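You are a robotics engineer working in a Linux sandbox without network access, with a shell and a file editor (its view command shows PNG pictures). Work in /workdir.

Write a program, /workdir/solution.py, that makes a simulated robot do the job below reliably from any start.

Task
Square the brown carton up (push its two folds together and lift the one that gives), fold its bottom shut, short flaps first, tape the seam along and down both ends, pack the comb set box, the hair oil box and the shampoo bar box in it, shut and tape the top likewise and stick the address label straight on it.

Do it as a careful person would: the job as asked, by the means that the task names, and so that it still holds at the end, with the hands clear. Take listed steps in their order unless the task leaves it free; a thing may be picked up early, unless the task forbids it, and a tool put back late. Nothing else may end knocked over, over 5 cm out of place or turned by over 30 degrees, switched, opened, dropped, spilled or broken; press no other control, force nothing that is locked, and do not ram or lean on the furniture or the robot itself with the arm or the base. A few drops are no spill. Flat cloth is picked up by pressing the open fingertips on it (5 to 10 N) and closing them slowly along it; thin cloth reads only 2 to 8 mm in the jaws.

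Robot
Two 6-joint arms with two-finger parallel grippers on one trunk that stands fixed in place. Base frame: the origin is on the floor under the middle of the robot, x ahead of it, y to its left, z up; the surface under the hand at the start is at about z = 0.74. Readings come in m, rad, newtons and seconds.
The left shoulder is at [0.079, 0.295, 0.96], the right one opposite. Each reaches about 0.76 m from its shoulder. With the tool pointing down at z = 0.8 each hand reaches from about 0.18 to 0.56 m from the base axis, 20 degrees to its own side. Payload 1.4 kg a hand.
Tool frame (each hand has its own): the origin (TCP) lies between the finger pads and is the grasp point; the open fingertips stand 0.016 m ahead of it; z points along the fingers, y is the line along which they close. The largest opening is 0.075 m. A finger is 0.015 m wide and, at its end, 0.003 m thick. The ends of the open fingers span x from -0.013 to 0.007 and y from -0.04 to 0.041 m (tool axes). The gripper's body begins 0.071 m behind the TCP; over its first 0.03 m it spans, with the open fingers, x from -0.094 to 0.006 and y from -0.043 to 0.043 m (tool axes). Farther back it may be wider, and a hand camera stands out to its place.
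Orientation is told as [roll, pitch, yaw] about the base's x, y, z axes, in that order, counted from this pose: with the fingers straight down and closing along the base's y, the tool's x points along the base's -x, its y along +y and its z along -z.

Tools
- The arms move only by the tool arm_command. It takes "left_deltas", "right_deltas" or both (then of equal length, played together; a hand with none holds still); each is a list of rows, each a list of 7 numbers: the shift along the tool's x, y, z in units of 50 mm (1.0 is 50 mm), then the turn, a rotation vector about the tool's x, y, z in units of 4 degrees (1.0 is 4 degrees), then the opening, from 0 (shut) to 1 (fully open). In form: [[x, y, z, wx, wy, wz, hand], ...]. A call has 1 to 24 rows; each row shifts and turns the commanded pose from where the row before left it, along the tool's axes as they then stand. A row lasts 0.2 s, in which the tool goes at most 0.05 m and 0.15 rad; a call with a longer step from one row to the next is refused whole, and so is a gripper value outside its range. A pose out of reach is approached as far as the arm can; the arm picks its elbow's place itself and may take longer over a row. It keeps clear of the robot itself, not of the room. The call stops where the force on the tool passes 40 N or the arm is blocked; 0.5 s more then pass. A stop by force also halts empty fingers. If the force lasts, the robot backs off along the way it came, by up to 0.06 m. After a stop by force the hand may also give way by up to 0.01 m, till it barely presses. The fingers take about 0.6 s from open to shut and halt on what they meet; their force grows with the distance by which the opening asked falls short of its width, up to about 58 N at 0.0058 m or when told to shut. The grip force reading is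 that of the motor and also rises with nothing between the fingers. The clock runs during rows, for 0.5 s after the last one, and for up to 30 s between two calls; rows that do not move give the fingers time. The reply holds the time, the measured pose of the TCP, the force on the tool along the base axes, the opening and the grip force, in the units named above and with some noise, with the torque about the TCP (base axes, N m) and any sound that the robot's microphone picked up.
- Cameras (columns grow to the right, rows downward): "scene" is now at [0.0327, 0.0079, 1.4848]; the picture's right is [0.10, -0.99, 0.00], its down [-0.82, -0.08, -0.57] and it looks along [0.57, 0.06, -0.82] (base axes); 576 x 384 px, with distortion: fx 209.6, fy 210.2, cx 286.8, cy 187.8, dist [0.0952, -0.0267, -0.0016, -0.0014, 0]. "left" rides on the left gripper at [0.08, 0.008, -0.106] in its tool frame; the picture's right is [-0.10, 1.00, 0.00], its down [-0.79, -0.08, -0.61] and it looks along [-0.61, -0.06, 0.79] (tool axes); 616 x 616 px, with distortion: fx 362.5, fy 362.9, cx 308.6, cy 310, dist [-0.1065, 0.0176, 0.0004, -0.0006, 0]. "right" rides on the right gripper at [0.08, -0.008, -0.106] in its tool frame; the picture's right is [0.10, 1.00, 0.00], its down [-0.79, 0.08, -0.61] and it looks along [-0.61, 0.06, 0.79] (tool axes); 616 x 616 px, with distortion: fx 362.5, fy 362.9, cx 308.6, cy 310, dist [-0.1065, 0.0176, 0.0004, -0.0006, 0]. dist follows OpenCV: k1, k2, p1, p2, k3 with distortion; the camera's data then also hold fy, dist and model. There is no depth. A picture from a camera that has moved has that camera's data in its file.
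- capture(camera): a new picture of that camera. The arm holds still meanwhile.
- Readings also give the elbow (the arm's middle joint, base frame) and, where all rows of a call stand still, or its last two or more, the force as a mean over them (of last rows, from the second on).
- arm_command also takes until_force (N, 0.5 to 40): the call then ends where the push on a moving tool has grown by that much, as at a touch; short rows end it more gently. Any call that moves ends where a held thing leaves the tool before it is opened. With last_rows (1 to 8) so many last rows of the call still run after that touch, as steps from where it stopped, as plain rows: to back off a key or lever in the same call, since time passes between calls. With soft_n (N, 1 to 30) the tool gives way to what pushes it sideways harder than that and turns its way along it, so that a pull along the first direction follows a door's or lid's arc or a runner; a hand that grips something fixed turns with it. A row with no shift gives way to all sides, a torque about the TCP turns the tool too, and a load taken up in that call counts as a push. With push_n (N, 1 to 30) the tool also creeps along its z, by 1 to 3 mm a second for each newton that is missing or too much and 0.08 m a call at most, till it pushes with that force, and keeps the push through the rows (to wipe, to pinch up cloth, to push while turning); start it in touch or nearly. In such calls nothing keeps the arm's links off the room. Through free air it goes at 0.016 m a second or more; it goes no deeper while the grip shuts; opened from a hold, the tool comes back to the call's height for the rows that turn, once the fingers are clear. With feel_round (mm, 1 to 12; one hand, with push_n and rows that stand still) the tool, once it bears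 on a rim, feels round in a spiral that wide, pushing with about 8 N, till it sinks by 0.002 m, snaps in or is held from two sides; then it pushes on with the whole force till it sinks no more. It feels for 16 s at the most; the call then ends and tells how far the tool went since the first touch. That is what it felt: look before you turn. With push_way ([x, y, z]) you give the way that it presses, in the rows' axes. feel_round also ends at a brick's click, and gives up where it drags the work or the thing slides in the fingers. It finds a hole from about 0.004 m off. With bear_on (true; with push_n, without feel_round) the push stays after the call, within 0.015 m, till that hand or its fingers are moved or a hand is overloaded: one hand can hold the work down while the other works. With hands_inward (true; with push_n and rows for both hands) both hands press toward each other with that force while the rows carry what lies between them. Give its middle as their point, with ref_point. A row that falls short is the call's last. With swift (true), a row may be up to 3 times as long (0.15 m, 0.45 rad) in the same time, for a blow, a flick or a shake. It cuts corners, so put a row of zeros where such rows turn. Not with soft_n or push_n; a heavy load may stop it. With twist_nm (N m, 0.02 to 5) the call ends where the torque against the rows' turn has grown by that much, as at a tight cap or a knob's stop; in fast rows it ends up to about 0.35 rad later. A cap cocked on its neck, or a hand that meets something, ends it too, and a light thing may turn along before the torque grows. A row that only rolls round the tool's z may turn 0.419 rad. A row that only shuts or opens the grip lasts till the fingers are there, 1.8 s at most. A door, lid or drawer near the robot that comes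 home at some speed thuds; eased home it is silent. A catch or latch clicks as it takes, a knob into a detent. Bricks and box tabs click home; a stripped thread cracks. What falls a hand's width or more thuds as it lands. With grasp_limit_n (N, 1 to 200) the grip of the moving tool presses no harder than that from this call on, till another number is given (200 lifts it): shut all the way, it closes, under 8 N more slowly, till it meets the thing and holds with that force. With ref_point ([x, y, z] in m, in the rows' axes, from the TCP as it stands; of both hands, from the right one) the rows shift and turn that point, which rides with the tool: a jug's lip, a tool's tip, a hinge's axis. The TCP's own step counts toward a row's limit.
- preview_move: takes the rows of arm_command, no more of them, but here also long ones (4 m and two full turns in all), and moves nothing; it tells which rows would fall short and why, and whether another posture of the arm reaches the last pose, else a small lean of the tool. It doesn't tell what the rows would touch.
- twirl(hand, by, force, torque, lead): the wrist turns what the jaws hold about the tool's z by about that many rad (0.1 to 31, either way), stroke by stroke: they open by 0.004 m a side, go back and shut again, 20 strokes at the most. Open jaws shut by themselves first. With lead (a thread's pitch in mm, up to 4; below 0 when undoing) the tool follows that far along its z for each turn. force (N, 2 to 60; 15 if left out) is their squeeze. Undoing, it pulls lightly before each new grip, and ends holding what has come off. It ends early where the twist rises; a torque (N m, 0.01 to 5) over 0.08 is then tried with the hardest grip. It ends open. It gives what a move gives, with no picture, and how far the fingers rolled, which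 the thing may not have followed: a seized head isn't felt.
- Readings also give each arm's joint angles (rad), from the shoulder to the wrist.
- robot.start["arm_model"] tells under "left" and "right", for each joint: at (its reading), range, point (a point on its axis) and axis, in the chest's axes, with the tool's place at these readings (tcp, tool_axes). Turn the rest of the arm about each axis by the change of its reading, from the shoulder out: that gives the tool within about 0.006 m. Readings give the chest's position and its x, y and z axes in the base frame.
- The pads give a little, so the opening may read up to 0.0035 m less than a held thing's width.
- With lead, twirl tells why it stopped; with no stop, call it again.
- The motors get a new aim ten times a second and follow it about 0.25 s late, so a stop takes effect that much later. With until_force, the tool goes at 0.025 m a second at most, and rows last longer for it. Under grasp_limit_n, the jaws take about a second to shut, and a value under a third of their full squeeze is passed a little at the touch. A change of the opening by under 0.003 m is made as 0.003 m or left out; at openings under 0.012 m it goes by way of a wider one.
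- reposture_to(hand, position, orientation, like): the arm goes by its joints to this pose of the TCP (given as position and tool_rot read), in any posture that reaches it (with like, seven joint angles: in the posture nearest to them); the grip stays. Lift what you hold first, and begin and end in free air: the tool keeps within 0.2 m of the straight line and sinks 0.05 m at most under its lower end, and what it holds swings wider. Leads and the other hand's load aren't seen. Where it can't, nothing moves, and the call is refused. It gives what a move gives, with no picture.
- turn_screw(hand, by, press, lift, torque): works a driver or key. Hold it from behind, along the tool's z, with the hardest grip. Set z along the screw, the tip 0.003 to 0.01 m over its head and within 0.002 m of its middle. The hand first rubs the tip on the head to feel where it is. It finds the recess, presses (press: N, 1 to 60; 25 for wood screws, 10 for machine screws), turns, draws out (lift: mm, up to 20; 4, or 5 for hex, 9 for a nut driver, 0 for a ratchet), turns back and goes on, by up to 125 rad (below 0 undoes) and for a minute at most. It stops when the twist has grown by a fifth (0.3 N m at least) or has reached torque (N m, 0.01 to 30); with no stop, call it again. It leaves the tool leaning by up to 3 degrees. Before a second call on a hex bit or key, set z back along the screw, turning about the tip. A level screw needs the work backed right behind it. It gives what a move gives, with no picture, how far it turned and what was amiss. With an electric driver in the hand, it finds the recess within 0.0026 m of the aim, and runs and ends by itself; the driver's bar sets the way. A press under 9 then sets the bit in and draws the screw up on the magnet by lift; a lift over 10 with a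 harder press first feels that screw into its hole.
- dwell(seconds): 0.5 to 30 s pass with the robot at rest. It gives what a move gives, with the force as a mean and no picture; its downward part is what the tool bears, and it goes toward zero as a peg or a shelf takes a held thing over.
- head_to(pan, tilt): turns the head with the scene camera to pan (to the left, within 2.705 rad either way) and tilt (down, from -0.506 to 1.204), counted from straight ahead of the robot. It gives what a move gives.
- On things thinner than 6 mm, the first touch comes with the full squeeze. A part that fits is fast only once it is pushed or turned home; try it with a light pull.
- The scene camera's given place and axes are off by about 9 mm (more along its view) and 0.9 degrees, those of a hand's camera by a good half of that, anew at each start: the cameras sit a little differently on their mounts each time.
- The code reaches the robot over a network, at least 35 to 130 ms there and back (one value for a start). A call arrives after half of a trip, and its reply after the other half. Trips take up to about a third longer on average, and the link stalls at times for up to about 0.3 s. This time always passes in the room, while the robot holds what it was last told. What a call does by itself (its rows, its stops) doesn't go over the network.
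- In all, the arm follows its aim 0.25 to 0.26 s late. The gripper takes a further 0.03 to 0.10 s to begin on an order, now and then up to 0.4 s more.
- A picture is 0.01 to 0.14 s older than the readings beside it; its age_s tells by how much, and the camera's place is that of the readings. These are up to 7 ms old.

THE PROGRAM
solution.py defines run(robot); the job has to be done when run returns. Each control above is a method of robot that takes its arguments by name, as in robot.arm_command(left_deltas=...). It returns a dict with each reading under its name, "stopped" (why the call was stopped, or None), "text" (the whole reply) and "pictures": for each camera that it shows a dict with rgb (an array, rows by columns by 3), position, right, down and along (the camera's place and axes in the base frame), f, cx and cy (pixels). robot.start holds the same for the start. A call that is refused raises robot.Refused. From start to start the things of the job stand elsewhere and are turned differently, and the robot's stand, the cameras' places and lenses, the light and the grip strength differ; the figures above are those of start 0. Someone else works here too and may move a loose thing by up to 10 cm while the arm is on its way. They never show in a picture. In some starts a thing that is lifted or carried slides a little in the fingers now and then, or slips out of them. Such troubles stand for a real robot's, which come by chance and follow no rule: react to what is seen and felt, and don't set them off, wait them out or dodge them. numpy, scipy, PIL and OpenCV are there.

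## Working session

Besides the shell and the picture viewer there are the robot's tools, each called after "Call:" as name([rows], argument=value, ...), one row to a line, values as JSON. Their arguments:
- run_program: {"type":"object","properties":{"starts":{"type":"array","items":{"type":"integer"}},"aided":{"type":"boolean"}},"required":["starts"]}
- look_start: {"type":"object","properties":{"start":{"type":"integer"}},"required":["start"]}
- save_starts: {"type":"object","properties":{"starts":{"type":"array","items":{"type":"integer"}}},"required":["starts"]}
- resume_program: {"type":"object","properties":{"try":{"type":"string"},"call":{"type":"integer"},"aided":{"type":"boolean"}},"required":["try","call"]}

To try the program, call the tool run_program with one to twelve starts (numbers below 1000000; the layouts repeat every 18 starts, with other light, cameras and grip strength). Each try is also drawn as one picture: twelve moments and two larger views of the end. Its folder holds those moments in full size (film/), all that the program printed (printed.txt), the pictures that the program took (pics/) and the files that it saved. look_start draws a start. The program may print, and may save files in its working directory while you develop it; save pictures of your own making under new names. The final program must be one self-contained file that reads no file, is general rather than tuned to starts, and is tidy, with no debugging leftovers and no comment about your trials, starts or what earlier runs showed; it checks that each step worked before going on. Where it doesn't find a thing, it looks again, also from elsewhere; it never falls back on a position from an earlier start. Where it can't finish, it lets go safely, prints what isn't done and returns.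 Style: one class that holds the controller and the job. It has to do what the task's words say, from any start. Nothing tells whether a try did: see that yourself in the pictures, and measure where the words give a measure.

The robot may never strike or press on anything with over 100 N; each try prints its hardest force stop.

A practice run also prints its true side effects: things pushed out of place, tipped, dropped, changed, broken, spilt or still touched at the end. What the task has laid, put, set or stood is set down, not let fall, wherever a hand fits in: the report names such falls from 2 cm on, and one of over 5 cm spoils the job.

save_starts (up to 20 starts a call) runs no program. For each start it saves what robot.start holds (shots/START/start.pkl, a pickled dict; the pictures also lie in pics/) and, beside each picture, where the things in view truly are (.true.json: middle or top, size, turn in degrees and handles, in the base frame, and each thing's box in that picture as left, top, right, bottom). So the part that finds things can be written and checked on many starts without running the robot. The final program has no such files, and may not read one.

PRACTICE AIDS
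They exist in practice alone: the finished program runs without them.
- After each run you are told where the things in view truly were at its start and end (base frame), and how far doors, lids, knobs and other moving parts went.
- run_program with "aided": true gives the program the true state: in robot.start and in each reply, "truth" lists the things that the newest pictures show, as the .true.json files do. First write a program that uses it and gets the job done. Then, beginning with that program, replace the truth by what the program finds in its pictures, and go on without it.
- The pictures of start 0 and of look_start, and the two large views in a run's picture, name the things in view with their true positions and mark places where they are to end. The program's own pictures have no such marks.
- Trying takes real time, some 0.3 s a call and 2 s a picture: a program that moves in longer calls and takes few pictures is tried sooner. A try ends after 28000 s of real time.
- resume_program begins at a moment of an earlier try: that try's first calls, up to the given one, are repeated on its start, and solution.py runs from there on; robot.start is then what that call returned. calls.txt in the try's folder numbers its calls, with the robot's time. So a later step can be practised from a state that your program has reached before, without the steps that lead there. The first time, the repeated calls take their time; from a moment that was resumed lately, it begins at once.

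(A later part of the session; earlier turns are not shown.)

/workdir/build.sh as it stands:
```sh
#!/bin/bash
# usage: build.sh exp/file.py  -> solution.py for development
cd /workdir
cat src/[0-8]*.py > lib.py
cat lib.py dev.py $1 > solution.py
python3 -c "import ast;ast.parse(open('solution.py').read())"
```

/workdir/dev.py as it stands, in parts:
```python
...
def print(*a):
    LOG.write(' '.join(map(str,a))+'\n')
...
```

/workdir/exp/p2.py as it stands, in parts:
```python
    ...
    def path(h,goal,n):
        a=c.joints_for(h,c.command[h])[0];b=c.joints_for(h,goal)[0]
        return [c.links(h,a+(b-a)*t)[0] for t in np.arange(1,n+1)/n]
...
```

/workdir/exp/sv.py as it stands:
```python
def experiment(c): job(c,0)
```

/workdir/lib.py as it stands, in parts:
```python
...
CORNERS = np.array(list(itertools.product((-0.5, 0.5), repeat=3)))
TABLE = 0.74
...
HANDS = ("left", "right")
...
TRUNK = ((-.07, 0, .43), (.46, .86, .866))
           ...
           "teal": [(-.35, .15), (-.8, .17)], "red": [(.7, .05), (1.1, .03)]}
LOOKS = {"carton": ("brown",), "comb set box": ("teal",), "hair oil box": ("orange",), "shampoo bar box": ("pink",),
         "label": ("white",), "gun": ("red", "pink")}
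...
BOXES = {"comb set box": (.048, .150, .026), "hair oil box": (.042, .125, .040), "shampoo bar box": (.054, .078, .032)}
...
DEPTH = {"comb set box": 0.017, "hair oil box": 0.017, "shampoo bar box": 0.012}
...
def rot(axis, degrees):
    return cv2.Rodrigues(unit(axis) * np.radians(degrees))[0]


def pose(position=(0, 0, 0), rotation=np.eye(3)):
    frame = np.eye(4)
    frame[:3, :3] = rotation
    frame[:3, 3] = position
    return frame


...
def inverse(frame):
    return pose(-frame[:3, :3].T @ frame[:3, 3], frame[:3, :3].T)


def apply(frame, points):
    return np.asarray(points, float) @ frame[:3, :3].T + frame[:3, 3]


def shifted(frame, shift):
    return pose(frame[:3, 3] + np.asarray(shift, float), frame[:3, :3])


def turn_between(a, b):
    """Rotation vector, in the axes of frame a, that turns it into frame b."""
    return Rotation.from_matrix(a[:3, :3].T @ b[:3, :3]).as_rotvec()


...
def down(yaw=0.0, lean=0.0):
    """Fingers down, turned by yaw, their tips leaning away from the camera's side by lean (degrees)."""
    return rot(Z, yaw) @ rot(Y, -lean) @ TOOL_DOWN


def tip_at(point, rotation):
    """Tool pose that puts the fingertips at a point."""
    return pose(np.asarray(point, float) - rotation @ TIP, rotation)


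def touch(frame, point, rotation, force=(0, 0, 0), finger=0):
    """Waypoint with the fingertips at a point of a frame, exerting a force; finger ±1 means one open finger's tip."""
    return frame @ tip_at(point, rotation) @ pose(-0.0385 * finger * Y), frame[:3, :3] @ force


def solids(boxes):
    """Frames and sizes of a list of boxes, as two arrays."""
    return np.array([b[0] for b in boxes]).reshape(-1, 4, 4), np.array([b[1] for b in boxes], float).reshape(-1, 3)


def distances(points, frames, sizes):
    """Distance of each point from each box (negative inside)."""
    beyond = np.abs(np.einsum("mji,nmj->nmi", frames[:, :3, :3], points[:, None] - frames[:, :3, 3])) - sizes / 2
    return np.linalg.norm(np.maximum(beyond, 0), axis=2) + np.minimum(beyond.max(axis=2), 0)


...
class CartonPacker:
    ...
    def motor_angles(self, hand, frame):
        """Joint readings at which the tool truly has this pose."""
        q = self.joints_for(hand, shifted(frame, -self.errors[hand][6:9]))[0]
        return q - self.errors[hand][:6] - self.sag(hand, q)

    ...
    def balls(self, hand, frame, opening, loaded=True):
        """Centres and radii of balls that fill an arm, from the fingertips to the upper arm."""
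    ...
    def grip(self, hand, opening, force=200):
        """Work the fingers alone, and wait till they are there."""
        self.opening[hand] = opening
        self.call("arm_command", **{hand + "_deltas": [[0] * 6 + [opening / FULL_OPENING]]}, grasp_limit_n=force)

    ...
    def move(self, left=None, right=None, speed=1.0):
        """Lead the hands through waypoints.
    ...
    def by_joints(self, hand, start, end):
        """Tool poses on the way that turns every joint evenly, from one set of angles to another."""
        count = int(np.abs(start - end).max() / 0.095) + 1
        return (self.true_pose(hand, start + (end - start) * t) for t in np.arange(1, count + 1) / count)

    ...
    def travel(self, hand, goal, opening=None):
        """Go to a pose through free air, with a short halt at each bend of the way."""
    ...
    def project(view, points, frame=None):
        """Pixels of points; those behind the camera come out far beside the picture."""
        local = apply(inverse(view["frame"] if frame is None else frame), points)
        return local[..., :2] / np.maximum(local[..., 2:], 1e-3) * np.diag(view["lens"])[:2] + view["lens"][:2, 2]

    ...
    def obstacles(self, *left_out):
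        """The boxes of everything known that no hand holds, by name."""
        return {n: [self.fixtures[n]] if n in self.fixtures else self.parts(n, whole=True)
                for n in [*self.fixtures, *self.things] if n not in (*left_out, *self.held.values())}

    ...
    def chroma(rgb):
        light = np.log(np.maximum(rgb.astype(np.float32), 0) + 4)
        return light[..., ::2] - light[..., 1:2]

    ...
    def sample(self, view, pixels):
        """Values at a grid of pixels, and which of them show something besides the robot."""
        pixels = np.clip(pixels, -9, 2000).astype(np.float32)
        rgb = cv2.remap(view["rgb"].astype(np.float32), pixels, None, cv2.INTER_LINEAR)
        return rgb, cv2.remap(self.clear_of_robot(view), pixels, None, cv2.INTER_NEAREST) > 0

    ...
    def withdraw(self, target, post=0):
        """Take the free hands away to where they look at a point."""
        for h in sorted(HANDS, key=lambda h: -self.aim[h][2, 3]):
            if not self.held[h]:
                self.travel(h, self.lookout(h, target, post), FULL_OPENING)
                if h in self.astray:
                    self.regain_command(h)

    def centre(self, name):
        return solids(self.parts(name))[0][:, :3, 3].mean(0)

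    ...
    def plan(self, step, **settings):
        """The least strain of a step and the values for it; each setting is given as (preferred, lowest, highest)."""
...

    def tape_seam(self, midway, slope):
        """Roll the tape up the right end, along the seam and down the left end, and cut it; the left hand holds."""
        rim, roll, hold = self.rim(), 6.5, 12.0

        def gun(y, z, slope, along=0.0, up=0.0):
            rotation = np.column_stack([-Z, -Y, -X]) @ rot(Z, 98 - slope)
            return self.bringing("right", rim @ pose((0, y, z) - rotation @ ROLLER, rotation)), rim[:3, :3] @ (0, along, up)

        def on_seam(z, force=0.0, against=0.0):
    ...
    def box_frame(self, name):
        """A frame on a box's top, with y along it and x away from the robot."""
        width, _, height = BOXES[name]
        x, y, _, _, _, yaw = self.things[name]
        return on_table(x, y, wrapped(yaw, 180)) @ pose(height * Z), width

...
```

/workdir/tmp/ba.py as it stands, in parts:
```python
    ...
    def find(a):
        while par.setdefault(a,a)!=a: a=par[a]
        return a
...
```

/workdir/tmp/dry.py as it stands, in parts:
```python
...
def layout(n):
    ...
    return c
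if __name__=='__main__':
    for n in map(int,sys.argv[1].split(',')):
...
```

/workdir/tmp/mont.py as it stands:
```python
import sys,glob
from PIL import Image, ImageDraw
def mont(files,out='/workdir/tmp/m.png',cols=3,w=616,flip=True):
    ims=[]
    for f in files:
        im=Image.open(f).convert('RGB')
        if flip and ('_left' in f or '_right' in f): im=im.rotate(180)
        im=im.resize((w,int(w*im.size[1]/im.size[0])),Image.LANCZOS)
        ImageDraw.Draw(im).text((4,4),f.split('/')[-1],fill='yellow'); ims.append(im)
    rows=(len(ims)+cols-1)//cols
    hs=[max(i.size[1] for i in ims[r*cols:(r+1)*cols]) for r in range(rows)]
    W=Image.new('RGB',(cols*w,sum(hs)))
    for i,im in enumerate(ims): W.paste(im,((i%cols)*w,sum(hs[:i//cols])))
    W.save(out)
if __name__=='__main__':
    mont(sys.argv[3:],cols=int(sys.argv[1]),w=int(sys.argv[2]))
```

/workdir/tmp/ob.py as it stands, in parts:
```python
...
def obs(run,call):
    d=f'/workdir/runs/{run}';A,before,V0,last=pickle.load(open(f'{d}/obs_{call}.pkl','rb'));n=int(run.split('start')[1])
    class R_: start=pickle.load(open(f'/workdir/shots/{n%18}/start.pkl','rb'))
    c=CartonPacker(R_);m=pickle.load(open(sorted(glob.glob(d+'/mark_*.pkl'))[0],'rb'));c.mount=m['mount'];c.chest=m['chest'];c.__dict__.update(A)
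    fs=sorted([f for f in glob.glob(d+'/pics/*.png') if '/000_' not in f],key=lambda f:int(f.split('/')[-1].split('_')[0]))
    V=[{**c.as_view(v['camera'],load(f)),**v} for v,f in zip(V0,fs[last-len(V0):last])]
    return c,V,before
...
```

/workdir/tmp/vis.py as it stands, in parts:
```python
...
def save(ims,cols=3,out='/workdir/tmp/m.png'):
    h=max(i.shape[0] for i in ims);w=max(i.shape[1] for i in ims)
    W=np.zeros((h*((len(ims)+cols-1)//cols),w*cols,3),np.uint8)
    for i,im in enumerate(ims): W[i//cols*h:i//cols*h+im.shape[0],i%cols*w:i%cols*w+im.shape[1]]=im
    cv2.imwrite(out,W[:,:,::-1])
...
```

View /workdir/runs/074_start16/film.png

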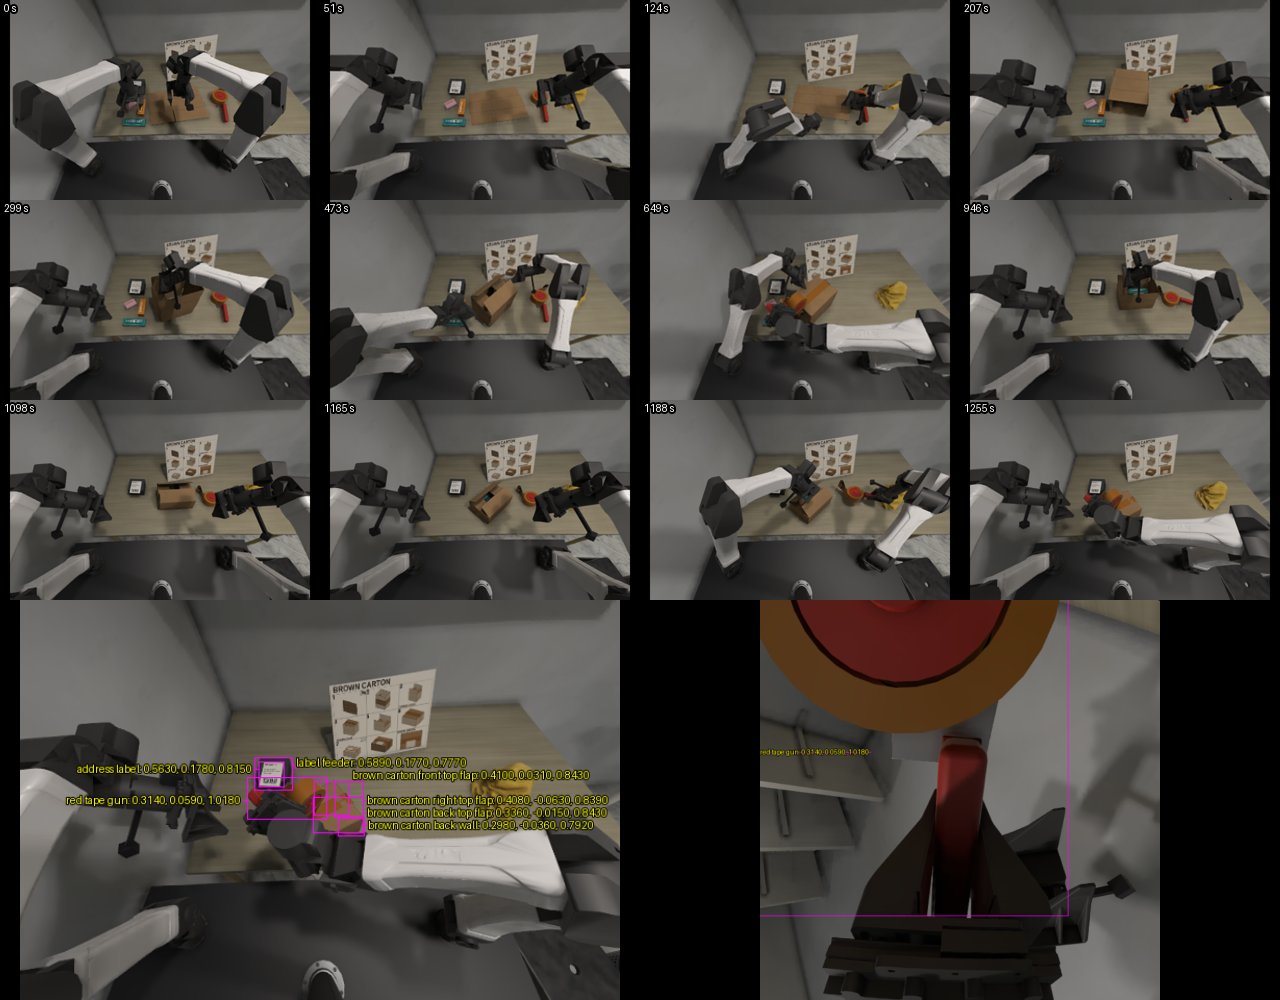

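```bash
cd /workdir; for r in 070_start16 070_start10 070_start0 070_start3 070_start14; do echo == $r; grep -E "tape_seam|Trouble" runs/$r/log.txt | grep -vE "tape_seam\+(15|17|20|21|31|32) " | cut -c1-150 | sed 's/tape_seam//; s/^ *//' | tail -34; done | head -110
```

```text
== 070_start16
Trouble in trying to bend the left flap: the left flap jams.
Trouble in trying to tape the seam: the gun has been moved.
Trouble in trying to tape the seam: the gun has been moved.
Trouble in trying to tape the seam: the gun has been moved.
DO #437  0.01 midway=-0.045 slope=89 
.#447 +19 l miss [-3.  1.  4.] F [  1.  -1. -15.] w 59
.#453 +24 r miss [ 1. -1. -1.] F [0. 0. 0.] w 22
.#454 +25 l miss [-2.  1.  4.] F [  4.  -4. -15.] w 60 r miss [-6.  6. -2.] F [-4.  5. -0.] w 22
~#455 +26 heard: rip, rip
.#455 +26 r miss [-9.  3. -6.] F [-4.  4.  1.] w 22
.#456 +27 l miss [-2.  2.  4.] F [  1.  -1. -15.] w 60 r miss [-6. -1. -4.] F [-0.  0.  1.] w 22
.#457 +28 r miss [3. 0. 3.] F [ 1.  0. -1.] w 22
~#458 +29 heard: rip, rip
.#458 +29 r miss [ 1. -1.  1.] F [-0.  1. -7.] w 22
.#461 +33 l miss [-0.  2.  1.] F [ -0.   1. -11.] w 0
~#462 +34 heard: rip, rip, rip
~#463 +34 heard: rip
.#463 +34 r miss [ 1.  1. -0.] F [-3.  1. -4.] w 22
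.#464 +35 r miss [ 0.  3. -2.] F [ 0. -0.  0.] w 22
~#465 +36 heard: rip
.#465 +36 l miss [-2.  3.  0.] F [ -3.   3. -11.] w 0 r miss [ 2. -1. -1.] F [ 4. -5. -1.] w 22
~#466 +37 heard: rip
.#466 +37 r miss [ 2. -0. -0.] F [ 5. -5. -1.] w 22
.#467 +40 r miss [ 1. -3. -2.] F [ 3. -3. -1.] w 22
~#468 +40 heard: snap
.#468 +40 r miss [ 2. -3.  2.] F [ 3. -3. -2.] w 22
.#469 +43 l miss [-1.  2.  1.] F [ -0.   0. -11.] w 0 r miss [-2.  2. -1.] F [-2. -1.  2.] w 22
.#470 +44 r miss [ 0.  2. -1.] F [-3. -1.  2.] w 22
.#471 +45 l miss [-3.  0. -2.] F [-1.  1. -0.] w 0
Trouble in trying to tape the seam: the gun has been moved.
Trouble in trying to tape the seam: the gun has been moved.
Trouble in trying to tape the seam: the gun has been moved.
Trouble in trying to tape the seam: the gun has been moved.
Trouble in trying to tape the seam: the gun has been moved.
== 070_start10
DO #331  0.00 midway=-0.045 slope=89 
.#342 +19 l miss [-2.  2.  4.] F [  2.  -2. -16.] w 59
.#351 +24 r miss [-1. -1. -2.] F [-0.  0.  0.] w 22
.#352 +25 l miss [-1.  2.  4.] F [  4.  -4. -16.] w 59 r miss [-7.  7. -4.] F [-5.  4.  1.] w 22
~#353 +26 heard: rip
.#353 +26 r miss [-8.  6. -5.] F [-6.  3.  1.] w 22
.#354 +27 l miss [-2.  2.  4.] F [  2.  -2. -16.] w 59 r miss [-3.  1. -1.] F [-1. -0.  1.] w 22
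.#355 +28 r miss [2. 0. 1.] F [ 0. -0. -1.] w 22
~#356 +29 heard: rip, rip
.#356 +29 r miss [-7.  2. -2.] F [-0.  1. -6.] w 22
.#359 +33 l miss [-1. -2.  1.] F [  0.   0. -13.] w 0
~#360 +34 heard: rip, rip, rip, rip
~#361 +34 heard: rip
.#361 +34 r miss [-3.  3. -3.] F [-1.  1. -5.] w 22
.#362 +35 r miss [-2.  1.  2.] F [ 2.  0. -1.] w 22
~#363 +36 heard: rip
.#363 +36 l miss [-4. -2.  1.] F [ -3.   3. -14.] w 0 r miss [-1. -4. -1.] F [ 6. -4. -1.] w 22
~#364 +37 heard: rip
.#364 +37 r miss [-0. -3. -1.] F [ 6. -4. -1.] w 22
.#365 +40 r miss [ 0. -3. -2.] F [ 5. -2. -3.] w 22
~#366 +40 heard: snap
.#366 +40 r miss [ 0. -4. -1.] F [ 5. -2. -3.] w 22
.#367 +43 l miss [-2. -2.  1.] F [  0.   0. -13.] w 0 r miss [-1.  6.  2.] F [-1. -0.  0.] w 22
.#368 +44 r miss [-1.  2. -1.] F [-1. -1.  1.] w 22
.#369 +45 l miss [-2.  1.  1.] F [-0.  0. -1.] w 0
== 070_start0
Trouble in trying to tape the seam: the gun has been moved.
Trouble in trying to tape the seam: the gun has been moved.
Trouble in trying to tape the seam: the gun has been moved.
Trouble in trying to tape the seam: the gun has been moved.
Trouble in trying to tape the seam: the gun has been moved.
== 070_start3
Trouble in trying to tape the seam: the gun has been moved.
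Trouble in trying to tape the seam: the gun has been moved.
Trouble in trying to tape the seam: the gun has been moved.
Trouble in trying to tape the seam: the gun has been moved.
Trouble in trying to tape the seam: the gun has been moved.
== 070_start14
Trouble in trying to tape the seam: the gun has been moved.
Trouble in trying to tape the seam: the gun has been moved.
Trouble in trying to tape the seam: the gun has been moved.
Trouble in trying to tape the seam: the gun has been moved.
Trouble in trying to tape the seam: the gun has been moved.
```

```bash
cd /workdir; cat v.sh; cat tmp/z.py | head -20; grep -n "SEE #487\|SEE #385" runs/070_start16/log.txt runs/070_start10/log.txt | cut -c1-120; ls runs/074_start16/pics | tail -8
```

```text
#!/bin/bash
# v.sh cols width items...  ; item = pic number (14), fN = film moment, 'hands' = all hand pics, 'scenes'; RUN=dir to choose the run
d=${RUN:-$(ls -d /workdir/runs/* | tail -1)}; c=$1; w=$2; shift 2; rm -f /workdir/tmp/m.png; fs=()
for i in "$@"; do
 case $i in
  f*) fs+=($d/film/$(printf %02d ${i#f})_*.png);;
  p*) fs+=($(ls $d/pics/*.png | grep -v /000_ | sort -t/ -k1,1V | sort -V | sed -n "${i#p}p"));;
  hands) fs+=($(ls $d/pics/*_left.png $d/pics/*_right.png 2>/dev/null| grep -v /000_));;
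  scenes) fs+=($(ls $d/pics/*_scene.png | grep -v /000_));;
  *) fs+=($(ls $d/pics/$(printf %03d $i)_*.png));;
 esac
done
python3 /workdir/tmp/mont.py $c $w "${fs[@]}"
import sys,glob,os
from PIL import Image,ImageDraw
# z.py cols x0 y0 x1 y1 scale gain pics...  (coordinates in the rotated picture)
d=os.environ.get('RUN') or sorted(glob.glob('/workdir/runs/*'))[-1]
cols,x0,y0,x1,y1=map(int,sys.argv[1:6]);k=float(sys.argv[6]);g=float(sys.argv[7]);ims=[]
for i in sys.argv[8:]:
    fs=sorted(glob.glob(d+'/pics/*_'+i+'.png'))[1:] if not i.isdigit() else glob.glob(d+f'/pics/{int(i):03d}_*.png')
    for f in fs:
        im=Image.open(f).convert('RGB')
        if 'scene' not in f: im=im.rotate(180)
        im=im.crop((x0,y0,x1,y1)).resize((int((x1-x0)*k),int((y1-y0)*k)),Image.LANCZOS).point(lambda v:min(255,int(v*g)));ImageDraw.Draw(im).text((2,2),f.split('/')[-1],fill='yellow');ims.append(im)
w,h=ims[0].size;W=Image.new('RGB',(w*cols,h*((len(ims)+cols-1)//cols)))
for i,im in enumerate(ims):W.paste(im,(i%cols*w,i//cols*h))
W.save('/workdir/tmp/m.png')
runs/070_start16/log.txt:216:  SEE #487 p144 carton q [0.81] [ 0.419 -0.093] 43.8 [ 88. 115.  92. 104.  92.] TRUE W=88 b
runs/070_start10/log.txt:162:  SEE #385 p105 carton q [0.8] [ 0.429 -0.079] 46.8 [ 88. 120.  92.  97.  93.] TRUE W=88 bb
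932_scene.json
932_scene.png
935_left.json
935_left.png
936_right.json
936_right.png
937_scene.json
937_scene.png
```

```bash
cd /workdir; a=$(ls runs/070_start16/pics/*.png | grep -v /000_ | sort -V | sed -n '142,143p'); b=$(ls runs/070_start10/pics/*.png | grep -v /000_ | sort -V | sed -n '103,104p'); python3 - $a $b <<'E'
import sys
from PIL import Image
ims=[Image.open(f).convert('RGB').rotate(180).point(lambda v:min(255,int(v*1.5))) for f in sys.argv[1:]]
W=Image.new('RGB',(1232,1232))
for i,im in enumerate(ims): W.paste(im,(i%2*616,i//2*616))
W.save('tmp/m.png')
E
```

```text
(no output)
```

View /workdir/tmp/m.png

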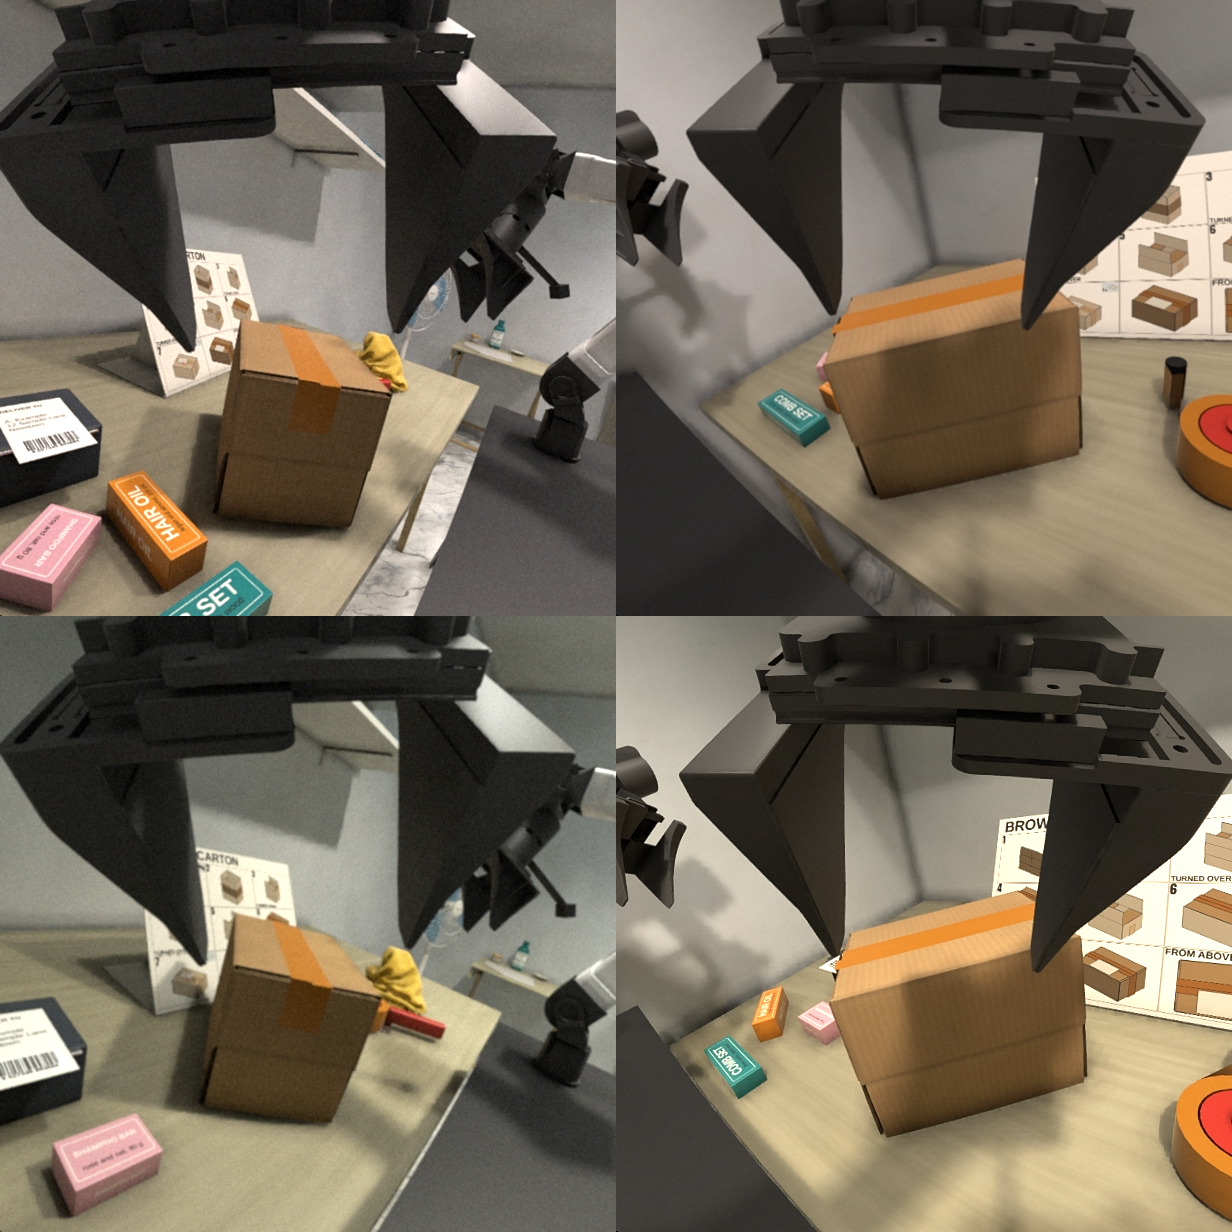

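```bash
cd /workdir; cat > tmp/plan.py <<'E'
import sys;sys.path.insert(0,'/workdir/tmp')
from dry import *
COL={'carton':(60,110,160),'gun':(0,0,220),'label':(255,255,255),'feeder':(40,40,40),'comb set box':(160,150,0),'hair oil box':(0,140,255),'shampoo bar box':(200,150,255),'leaflet':(220,220,220),'table':(150,190,200),'wall':(90,90,90)}
def topview(c,title='',k=250):
    im=np.full((int(1.05*k),int(1.6*k),3),120,np.uint8);P=lambda p:np.c_[(.65-p[:,1])*k,(.95-p[:,0])*k].astype(np.int32)
    O=c.obstacles();O={'table':O.pop('table'),**O,'trunk':[(pose(TRUNK[0]),TRUNK[1])]}
    for n,bs in O.items():
        for f,s in bs: cv2.fillConvexPoly(im,cv2.convexHull(P(apply(f,CORNERS*s))),COL.get(n,(0,220,240) if 'cloth' in n else (30,30,30)))
    for x in np.arange(0,1,.1):
        for y in np.arange(-.9,.7,.1): cv2.circle(im,tuple(map(int,P(np.array([[x,y]]))[0])),1+(abs(y)<.01),(0,0,0),-1)
    cv2.putText(im,title,(3,18),0,.6,(0,255,0),2);return im
def sheet(ims,cols=3):
    ims=ims+[ims[0]*0]*(-len(ims)%cols);cv2.imwrite('/workdir/tmp/m.png',np.vstack([np.hstack(ims[i:i+cols]) for i in range(0,len(ims),cols)]))
if __name__=='__main__': sheet([topview(layout(n),str(n),200) for n in range(18)],4)
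E
python3 tmp/plan.py
```

```text
(no output)
```

View /workdir/tmp/m.png

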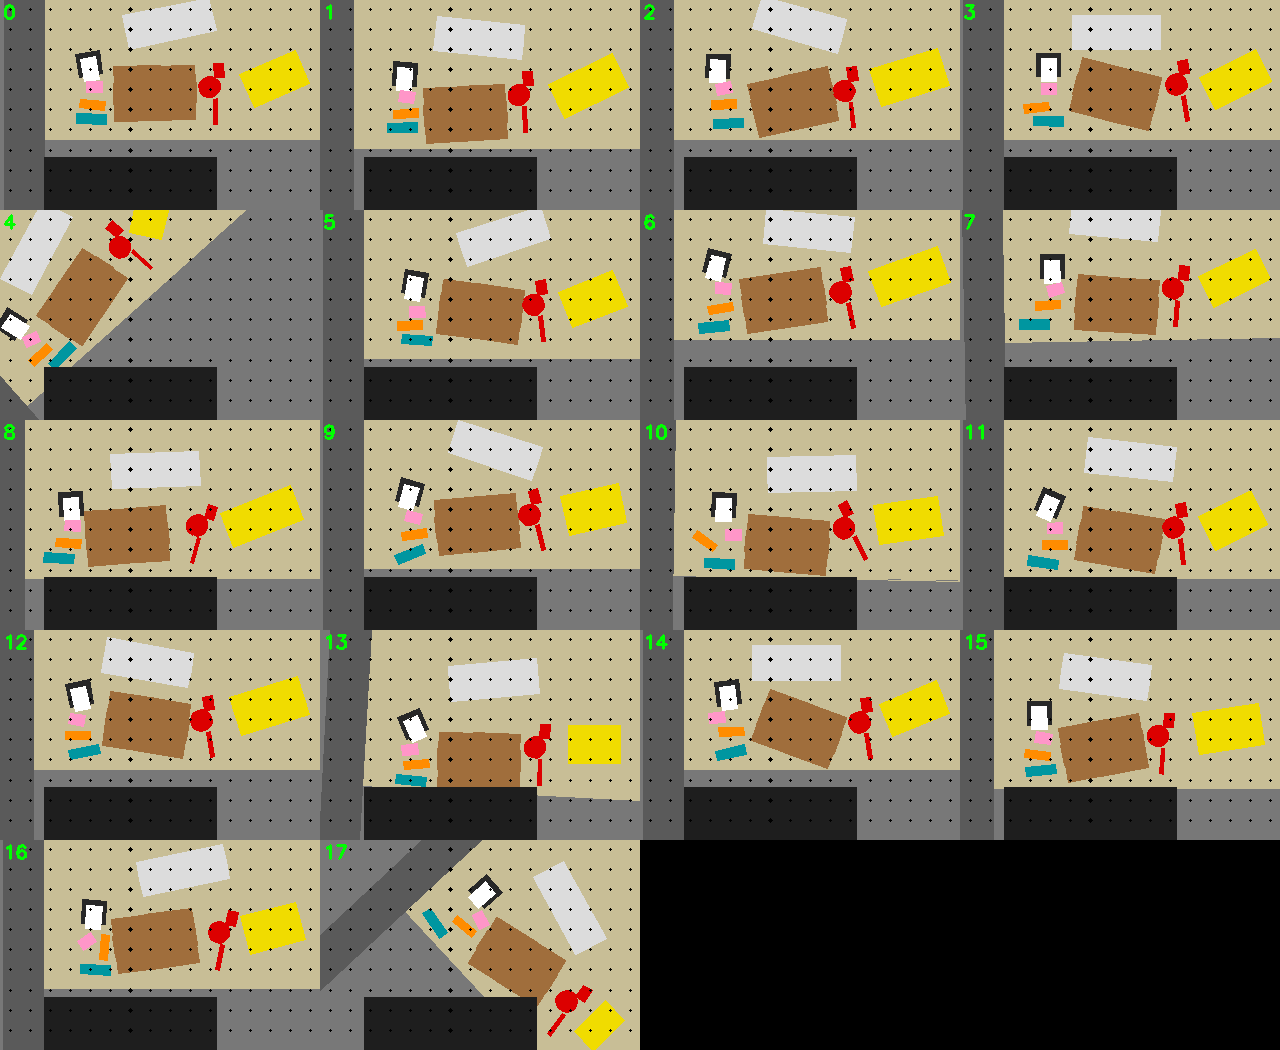

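```bash
cd /workdir; cat > tmp/h1.py <<'E'
import sys;sys.path.insert(0,'/workdir/tmp')
from dry import *
for n in (8,10,11,13,15,1,4,17):
    c=layout(n);c.stance='upright';c.things['carton']=np.r_[.42,-.04,TABLE,0,0,5,90,0,0,0,0]
    if n==4: c.things['carton'][[0,1,5]]=.5,.2,40
    if n==17: c.things['carton'][[0,1,5]]=.42,-.2,-20
    c.withdraw(c.centre('carton'))
    print('LAYOUT',n)
    for name in BOXES:
        out=[]
        for hand in HANDS:
            for yaw in (-90,90):
                def take(along,lean,tilt):
                    width=BOXES[name][0];c.touched=(name,)
                    top=lambda up: touch(c.box_frame(name)[0],(0,along,up),rot(Y,tilt)@down(yaw,lean))[0]
                    c.travel(hand,top(.04),width+.012);c.move(**{hand:[top(-DEPTH[name]),top(.05)]})
                s,v=c.plan(take,along=(0,-.02,.02),lean=(16,-25,40),tilt=(0,-20,20))
                out.append(f"{hand[0]}{yaw:+d} {s:.1f} ({v['lean']:.0f},{v['tilt']:.0f}) {max(c.strains,key=c.strains.get)[1] if s>.3 else ''}")
        print('  ',name[:4],c.things[name][[0,1,5]],' | '.join(out));del c.things[name]
E
python3 tmp/h1.py; grep -n "STOP\|Trouble\|DO" runs/070_start10/log.txt | tail -5 | cut -c1-330
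```

```text
LAYOUT 8
   comb [ 0.259  0.355 -2.661] l-90 0.0 (16,0)  | l+90 0.0 (16,0)  | r-90 76.6 (-25,-20) reach | r+90 9.3 (40,-20) r
   hair [ 0.335  0.308 -3.396] l-90 0.0 (16,0)  | l+90 0.0 (16,0)  | r-90 52.0 (-25,-20) reach | r+90 0.0 (40,-4) 
   sham [ 0.421  0.286 -2.525] l-90 1.0 (-23,-10) label | l+90 1.3 (35,-8) label | r-90 32.7 (-25,-20) reach | r+90 1.7 (40,-20) label
LAYOUT 10
   comb [ 0.23   0.252 -3.156] l-90 0.0 (18,11)  | l+90 0.0 (13,11)  | r-90 64.1 (-0,20) reach | r+90 0.0 (33,19) 
   hair [  0.344   0.324 -35.563] l-90 0.0 (-13,10)  | l+90 0.0 (16,0)  | r-90 82.7 (-25,20) reach | r+90 0.0 (40,20) 
   sham [ 0.374  0.183 -0.386] l-90 0.0 (16,0)  | l+90 0.3 (12,4)  | r-90 33.6 (-4,3) reach | r+90 0.5 (28,-11) carton
LAYOUT 11
   comb [ 0.237  0.235 -8.609] l-90 0.0 (16,7)  | l+90 0.0 (7,4)  | r-90 71.6 (4,20) reach | r+90 0.0 (40,8) 
   hair [ 0.325  0.177 -0.419] l-90 0.0 (16,0)  | l+90 0.0 (-5,0)  | r-90 35.1 (-3,13) reach | r+90 1.3 (27,19) carton
   sham [0.408 0.175 1.255] l-90 0.0 (13,-13)  | l+90 0.0 (-11,-20)  | r-90 28.3 (-5,-7) reach | r+90 0.3 (25,-6) carton
LAYOUT 13
   comb [ 0.198  0.194 -5.578] l-90 7.4 (15,20) body | l+90 7.0 (4,20) body | r-90 74.8 (12,20) reach | r+90 7.7 (26,20) body
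   hair [0.278 0.167 5.618] l-90 0.0 (16,0)  | l+90 0.0 (-9,4)  | r-90 30.4 (-25,-20) reach | r+90 0.0 (16,0) 
   sham [0.352 0.201 5.254] l-90 0.0 (26,-8)  | l+90 0.0 (3,-10)  | r-90 25.8 (-4,5) reach | r+90 2.7 (35,-20) carton
LAYOUT 15
   comb [0.248 0.245 5.933] l-90 0.0 (16,0)  | l+90 0.0 (10,0)  | r-90 43.0 (-7,20) reach | r+90 0.7 (40,-6) hair oil box
   hair [ 0.324  0.263 -6.926] l-90 0.0 (16,0)  | l+90 0.0 (16,0)  | r-90 59.7 (-25,-20) reach | r+90 0.0 (34,0) 
   sham [ 0.408  0.233 -9.041] l-90 0.0 (7,-20)  | l+90 0.0 (16,-16)  | r-90 46.1 (-24,-20) reach | r+90 3.1 (40,5) carton
LAYOUT 1
   comb [0.311 0.236 0.693] l-90 0.0 (15,-10)  | l+90 0.0 (16,-10)  | r-90 46.4 (-7,20) reach | r+90 0.2 (26,-5) 
   hair [0.381 0.22  3.736] l-90 0.0 (16,0)  | l+90 0.0 (10,0)  | r-90 26.2 (-11,9) reach | r+90 0.8 (33,4) carton
   sham [ 0.465  0.216 -8.935] l-90 1.9 (-4,-12) label | l+90 4.6 (10,0) label | r-90 42.9 (-20,-20) reach | r+90 2.1 (35,-7) carton
LAYOUT 4
   comb [ 0.22   0.336 45.043] l-90 0.0 (-8,12)  | l+90 1.9 (15,20) reach | r-90 0.3 (-25,-18) r | r+90 9.9 (40,-17) r
   hair [ 0.225  0.447 44.832] l-90 0.0 (9,7)  | l+90 0.0 (19,12)  | r-90 1045.6 (-25,-20) reach | r+90 1062.5 (40,-20) reach
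   sham [ 0.302  0.492 22.991] l-90 0.0 (-2,-5)  | l+90 0.0 (27,-2)  | r-90 2050.5 (-25,-20) reach | r+90 2315.1 (40,-20) reach
LAYOUT 17
   comb [  0.534   0.077 -55.526] l-90 0.1 (-16,8)  | l+90 0.0 (16,0)  | r-90 101.0 (-3,-20) reach | r+90 0.0 (30,0) 
   hair [  0.518  -0.073 -40.5  ] l-90 1.0 (28,-20) carton | l+90 1.2 (12,-20) carton | r-90 55.9 (-14,-0) reach | r+90 0.5 (15,-9) carton
   sham [  0.551  -0.154 -60.972] l-90 153.2 (-20,-20) reach | l+90 115.7 (40,-20) reach | r-90 86.7 (-25,-20) reach | r+90 6.1 (19,7) carton
124: DO #331 tape_seam 0.00 midway=-0.045 slope=89 
156: DO #370 lay_gun 0.00 x=0.38 y=-0.4 yaw=25.9 
164: DO #385 turn_over 0.00 x=0.395 y=-0.0846 yaw=2.52 
177: DO #415 both_steps 2.04 along=0.00518 lean=18.8 left-body=2.0@take_box+12
181:   #425 STOP take_box+12 None ["left hand out of reach, approached as far as the arm can: row 2 (row 2: the arm would meet the robot's body; short by 0.009 m and 0.0 rad)"] {'left': 0.013, 'right': 0.005}
```

```bash
cd /workdir; grep MARK runs/070_start13/log.txt; cat > exp/y2.py <<'E'
RESUME='070_start13 0'
def experiment(c):
    h='left'
    c.move(left=c.by_joints and list(c.by_joints(h,c.motor_angles(h,c.aim[h]),c.motor_angles(h,pose((.3,.2,.93),down(-90,10))))))
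    def ok(f,op):
        rows=[];cur=c.command[h]
        for g in (shifted(f,(.05,0,.1)),f):
            rows.append([*map(float,apply(inverse(cur),g[:3,3])/.05),*map(float,np.degrees(turn_between(cur,g))/4),op/.075]);cur=g
        t=c.robot.preview_move(left_deltas=rows)['text'];return t
    print(ok(tip_at((.3,.2,.755),down(-90,10)),.06)[:400]);print(ok(tip_at((.17,.2,.755),down(-90,10)),.06)[:600])
    for op,tilt in ((.06,0),(.06,10),(.06,18),(.06,30),(0,0),(0,15),(0,30),(0,45)):
        c.grip(h,op)
        lo,hi=.10,.26
        for _ in range(6):
            m=(lo+hi)/2;t=ok(tip_at((m,.2,.755),rot(Y,tilt)@down(-90,10)),op)
            if 'would meet' in t or 'short by' in t: lo=m;why=t
            else: hi=m
        f=tip_at((hi,.2,.755),rot(Y,tilt)@down(-90,10));B=c.balls(h,f,op);d=distances(B[0],*solids([(pose(TRUNK[0]),TRUNK[1])]))[:,0]-B[1]
        print(op,tilt,round(hi,3),'model gap',d[:-8].min().round(3),'ball',d[:-8].argmin(),B[0][d[:-8].argmin()],why[why.find('row'):][:110].replace('\n',' '))
E
./build.sh exp/y2.py
```

```text
=== MARK 0 at call 61 t=54 cpu=35
```

Call:
resume_program(try="070_start13", call=61, aided=true)

```text
start 13: the program ran to its end; ended at 70 s after 59 calls; force stops 0; side effects: none; picture: runs/075_start13/film.png
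truly, at the start (base frame, m): brown carton middle [0.305, -0.059, 0.742], turned -91.0 degrees; comb set box middle [0.201, 0.193, 0.753], turned -96.0 degrees; brown carton inside top [0.26, -0.058, 0.828], turned -91.0 degrees; hair oil box middle [0.281, 0.167, 0.76], turned -84.0 degrees; shampoo bar box middle [0.355, 0.201, 0.756], turned -85.0 degrees; address label middle [0.46, 0.175, 0.815], turned -67.0 degrees; brown carton left wall middle [0.306, -0.024, 0.749], turned to 2.0 degrees (shut 90.0, open 0.0); brown carton left bottom flap middle [0.216, -0.022, 0.749], turned to 0.0 degrees (shut 90.0, open 0.0); brown carton front bottom flap middle [0.211, -0.057, 0.742], turned to 0.0 degrees (shut 90.0, open 0.0); brown carton left top flap middle [0.395, -0.026, 0.749], turned to 0.0 degrees (shut 90.0, open 0.0); brown carton front top flap middle [0.399, -0.061, 0.742], turned to 0.0 degrees (shut 90.0, open 0.0); brown carton back wall middle [0.301, -0.229, 0.752], turned to 178.0 degrees (shut 90.0, open 0.0); brown carton back bottom flap middle [0.207, -0.227, 0.752], turned to 0.0 degrees (shut 90.0, open 0.0); brown carton back top flap middle [0.395, -0.231, 0.752], turned to 0.0 degrees (shut 90.0, open 0.0); label feeder middle [0.484, 0.185, 0.777], turned -67.0 degrees; red tape gun middle [0.331, -0.431, 0.769], turned -1.0 degrees
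truly, at the end (base frame, m): brown carton middle [0.305, -0.059, 0.742], turned -91.0 degrees; comb set box middle [0.201, 0.193, 0.753], turned -96.0 degrees; brown carton inside top [0.26, -0.058, 0.828], turned -91.0 degrees; hair oil box middle [0.281, 0.167, 0.76], turned -84.0 degrees; shampoo bar box middle [0.355, 0.201, 0.756], turned -85.0 degrees; address label middle [0.46, 0.175, 0.815], turned -67.0 degrees; label feeder middle [0.484, 0.185, 0.777], turned -67.0 degrees; brown carton left wall middle [0.306, -0.024, 0.749], turned to 2.0 degrees (shut 90.0, open 0.0); brown carton left bottom flap middle [0.216, -0.022, 0.749], turned to 0.0 degrees (shut 90.0, open 0.0); brown carton back wall middle [0.301, -0.229, 0.752], turned to 178.0 degrees (shut 90.0, open 0.0); brown carton left top flap middle [0.395, -0.026, 0.749], turned to 0.0 degrees (shut 90.0, open 0.0); brown carton back bottom flap middle [0.207, -0.227, 0.752], turned to 0.0 degrees (shut 90.0, open 0.0); red tape gun middle [0.331, -0.431, 0.769], turned -1.0 degrees; brown carton front bottom flap middle [0.211, -0.057, 0.742], turned to 0.0 degrees (shut 90.0, open 0.0); brown carton back top flap middle [0.395, -0.231, 0.752], turned to 0.0 degrees (shut 90.0, open 0.0); brown carton front top flap middle [0.399, -0.061, 0.742], turned to 0.0 degrees (shut 90.0, open 0.0)
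truly, parts that move: brown carton left wall turns from 90 (shut) to 0 (open) degrees: 2 at the start, 2 to 2 on the way, 2 at the end; brown carton left bottom flap turns from 90 (shut) to 0 (open) degrees: 0 at the start, 0 to 0 on the way, 0 at the end; brown carton front bottom flap turns from 90 (shut) to 0 (open) degrees: 0 at the start, 0 to 0 on the way, 0 at the end; brown carton left top flap turns from 90 (shut) to 0 (open) degrees: 0 at the start, 0 to 0 on the way, 0 at the end; brown carton front top flap turns from 90 (shut) to 0 (open) degrees: 0 at the start, 0 to 0 on the way, 0 at the end; brown carton back wall turns from 90 (shut) to 0 (open) degrees: 178 at the start, 178 to 178 on the way, 178 at the end; brown carton back bottom flap turns from 90 (shut) to 0 (open) degrees: 0 at the start, 0 to 0 on the way, 0 at the end; brown carton back top flap turns from 90 (shut) to 0 (open) degrees: 0 at the start, 0 to 0 on the way, 0 at the end
```

```bash
cd /workdir; cat runs/075_start13/log.txt | cut -c1-420
```

```text
       .#62 experiment+2 l miss [-2. -0. -2.] F [ 0. -0. -2.] w 75
every row is in reach
left hand would fall short: row 2 (row 2: the arm would meet the robot's body; short by 0.09 m and 0.0 rad; no clear posture reaches the last pose from here)
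0.06 0 0.22 model gap -0.0 ball 14 [0.176 0.171 0.837] row 2 (row 2: the arm would meet the robot's body; short by 0.006 m and 0.0 rad; no clear posture reaches the 
0.06 10 0.208 model gap 0.002 ball 13 [0.177 0.21  0.835] row 2 (row 2: the arm would meet the robot's body; short by 0.005 m and 0.0 rad; no clear posture reaches the 
0.06 18 0.198 model gap 0.001 ball 11 [0.173 0.204 0.813] row 2 (row 2: the arm would meet the robot's body; short by 0.003 m and 0.0 rad; no clear posture reaches the 
0.06 30 0.185 model gap -0.006 ball 8 [0.159 0.201 0.776] row 2 (row 2: the arm would meet the robot's body; short by 0.017 m and 0.0 rad; no clear posture reaches the 
0 0 0.208 model gap 0.012 ball 17 [0.208 0.197 0.877] row 2 (row 2: the arm would meet the robot's body; short by 0.005 m and 0.0 rad; no clear posture reaches the 
0 15 0.18 model gap 0.01 ball 11 [0.182 0.204 0.804] row 2 (row 2: the arm would meet the robot's body; short by 0.005 m and 0.0 rad; no clear posture reaches the 
0 30 0.158 model gap -0.008 ball 8 [0.157 0.201 0.761] row 2 (row 2: the arm would meet the robot's body; short by 0.005 m and 0.0 rad; no clear posture reaches the 
0 45 0.148 model gap -0.016 ball 8 [0.149 0.201 0.761] row 2 (row 2: the arm would meet the robot's body; short by 0.051 m and 0.0 rad; another posture of the arm re
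```

```bash
cd /workdir/tmp; cat > h2.py <<'E'
from ob import *
def tape_seen(c,V,rim=None):
    rim=c.rim()
    P=np.array([(0,-.123,-z) for z in (.06,.05,.04,.03,.02,.01)]+[(0,y,.002) for y in np.linspace(-.11,.11,12)]+[(0,.123,-z) for z in (.01,.02,.03,.04,.05,.06)]);N=np.repeat([-Y,Z,Y],(6,12,6),0)
    out=[]
    for v in V:
        rgb,clear=c.sample(v,c.project(v,apply(rim,P[:,None]+np.outer((-.012,.012,-.05,.05),X))))
        blue=c.chroma(rgb)[...,1];line=apply(inverse(rim),v['frame'][:3,3])-P
        ok=clear.all(1)&(np.sum(line*N,1)/np.linalg.norm(line,axis=1)>.2)
        out.append(np.where(ok,blue[:,2:].min(1)-blue[:,:2].mean(1),np.nan))
    return np.array(out)
if __name__=='__main__':
  for run,call in (('070_start16',487),('070_start10',385),('074_start16',879)):
    c,V,b=obs(run,call);print(run)
    for r in tape_seen(c,V): print(' '.join('  .' if np.isnan(x) else f'{x*100:3.0f}' for x in r))
E
python3 h2.py
```

```text
070_start16
  .   .   .   .   .   .  23  25  23  26  25  28  29  31  30  35  35  40  58  46  36  30  25   4
  .   .   .   .   .   .   .   .  51  52  54  57  57  56  49  44  41  41   .   .   .   .   .   .
  .   .   .   .   .   .  59  59  57  57  58  56  55  58  55  53  53  54  26  18   6   5   4   4
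070_start10
  .   .   .   .   .   .  21  32  34  32  35  35  36  36  37  40  40  41  58  49  36  29  35  -4
  .   .   .   .   .   .   .   .  54  54  57  56  59  60  58  53  49   .   .   .   .   .   .   .
  .   .   .   .   .   .  61  66  66  62  62  65  63  59  60  59  56  58  17   5   1   3   6   5
074_start16
  .   .   .   .   .   .   7 -10 -24 -12 -25  -3  17  12 -53   5 -54  -9 -10   8  -4  -4   8   1
  .   .   .   .   .   .   .   .   .   .   .   .   .   .   .   .   .   .   .   .   .   .   .   .
  .   .   .   .   .   . -86 -84 -85   .   .   .   .   .   .   .   .   .   .   .   .   .   .   .
```

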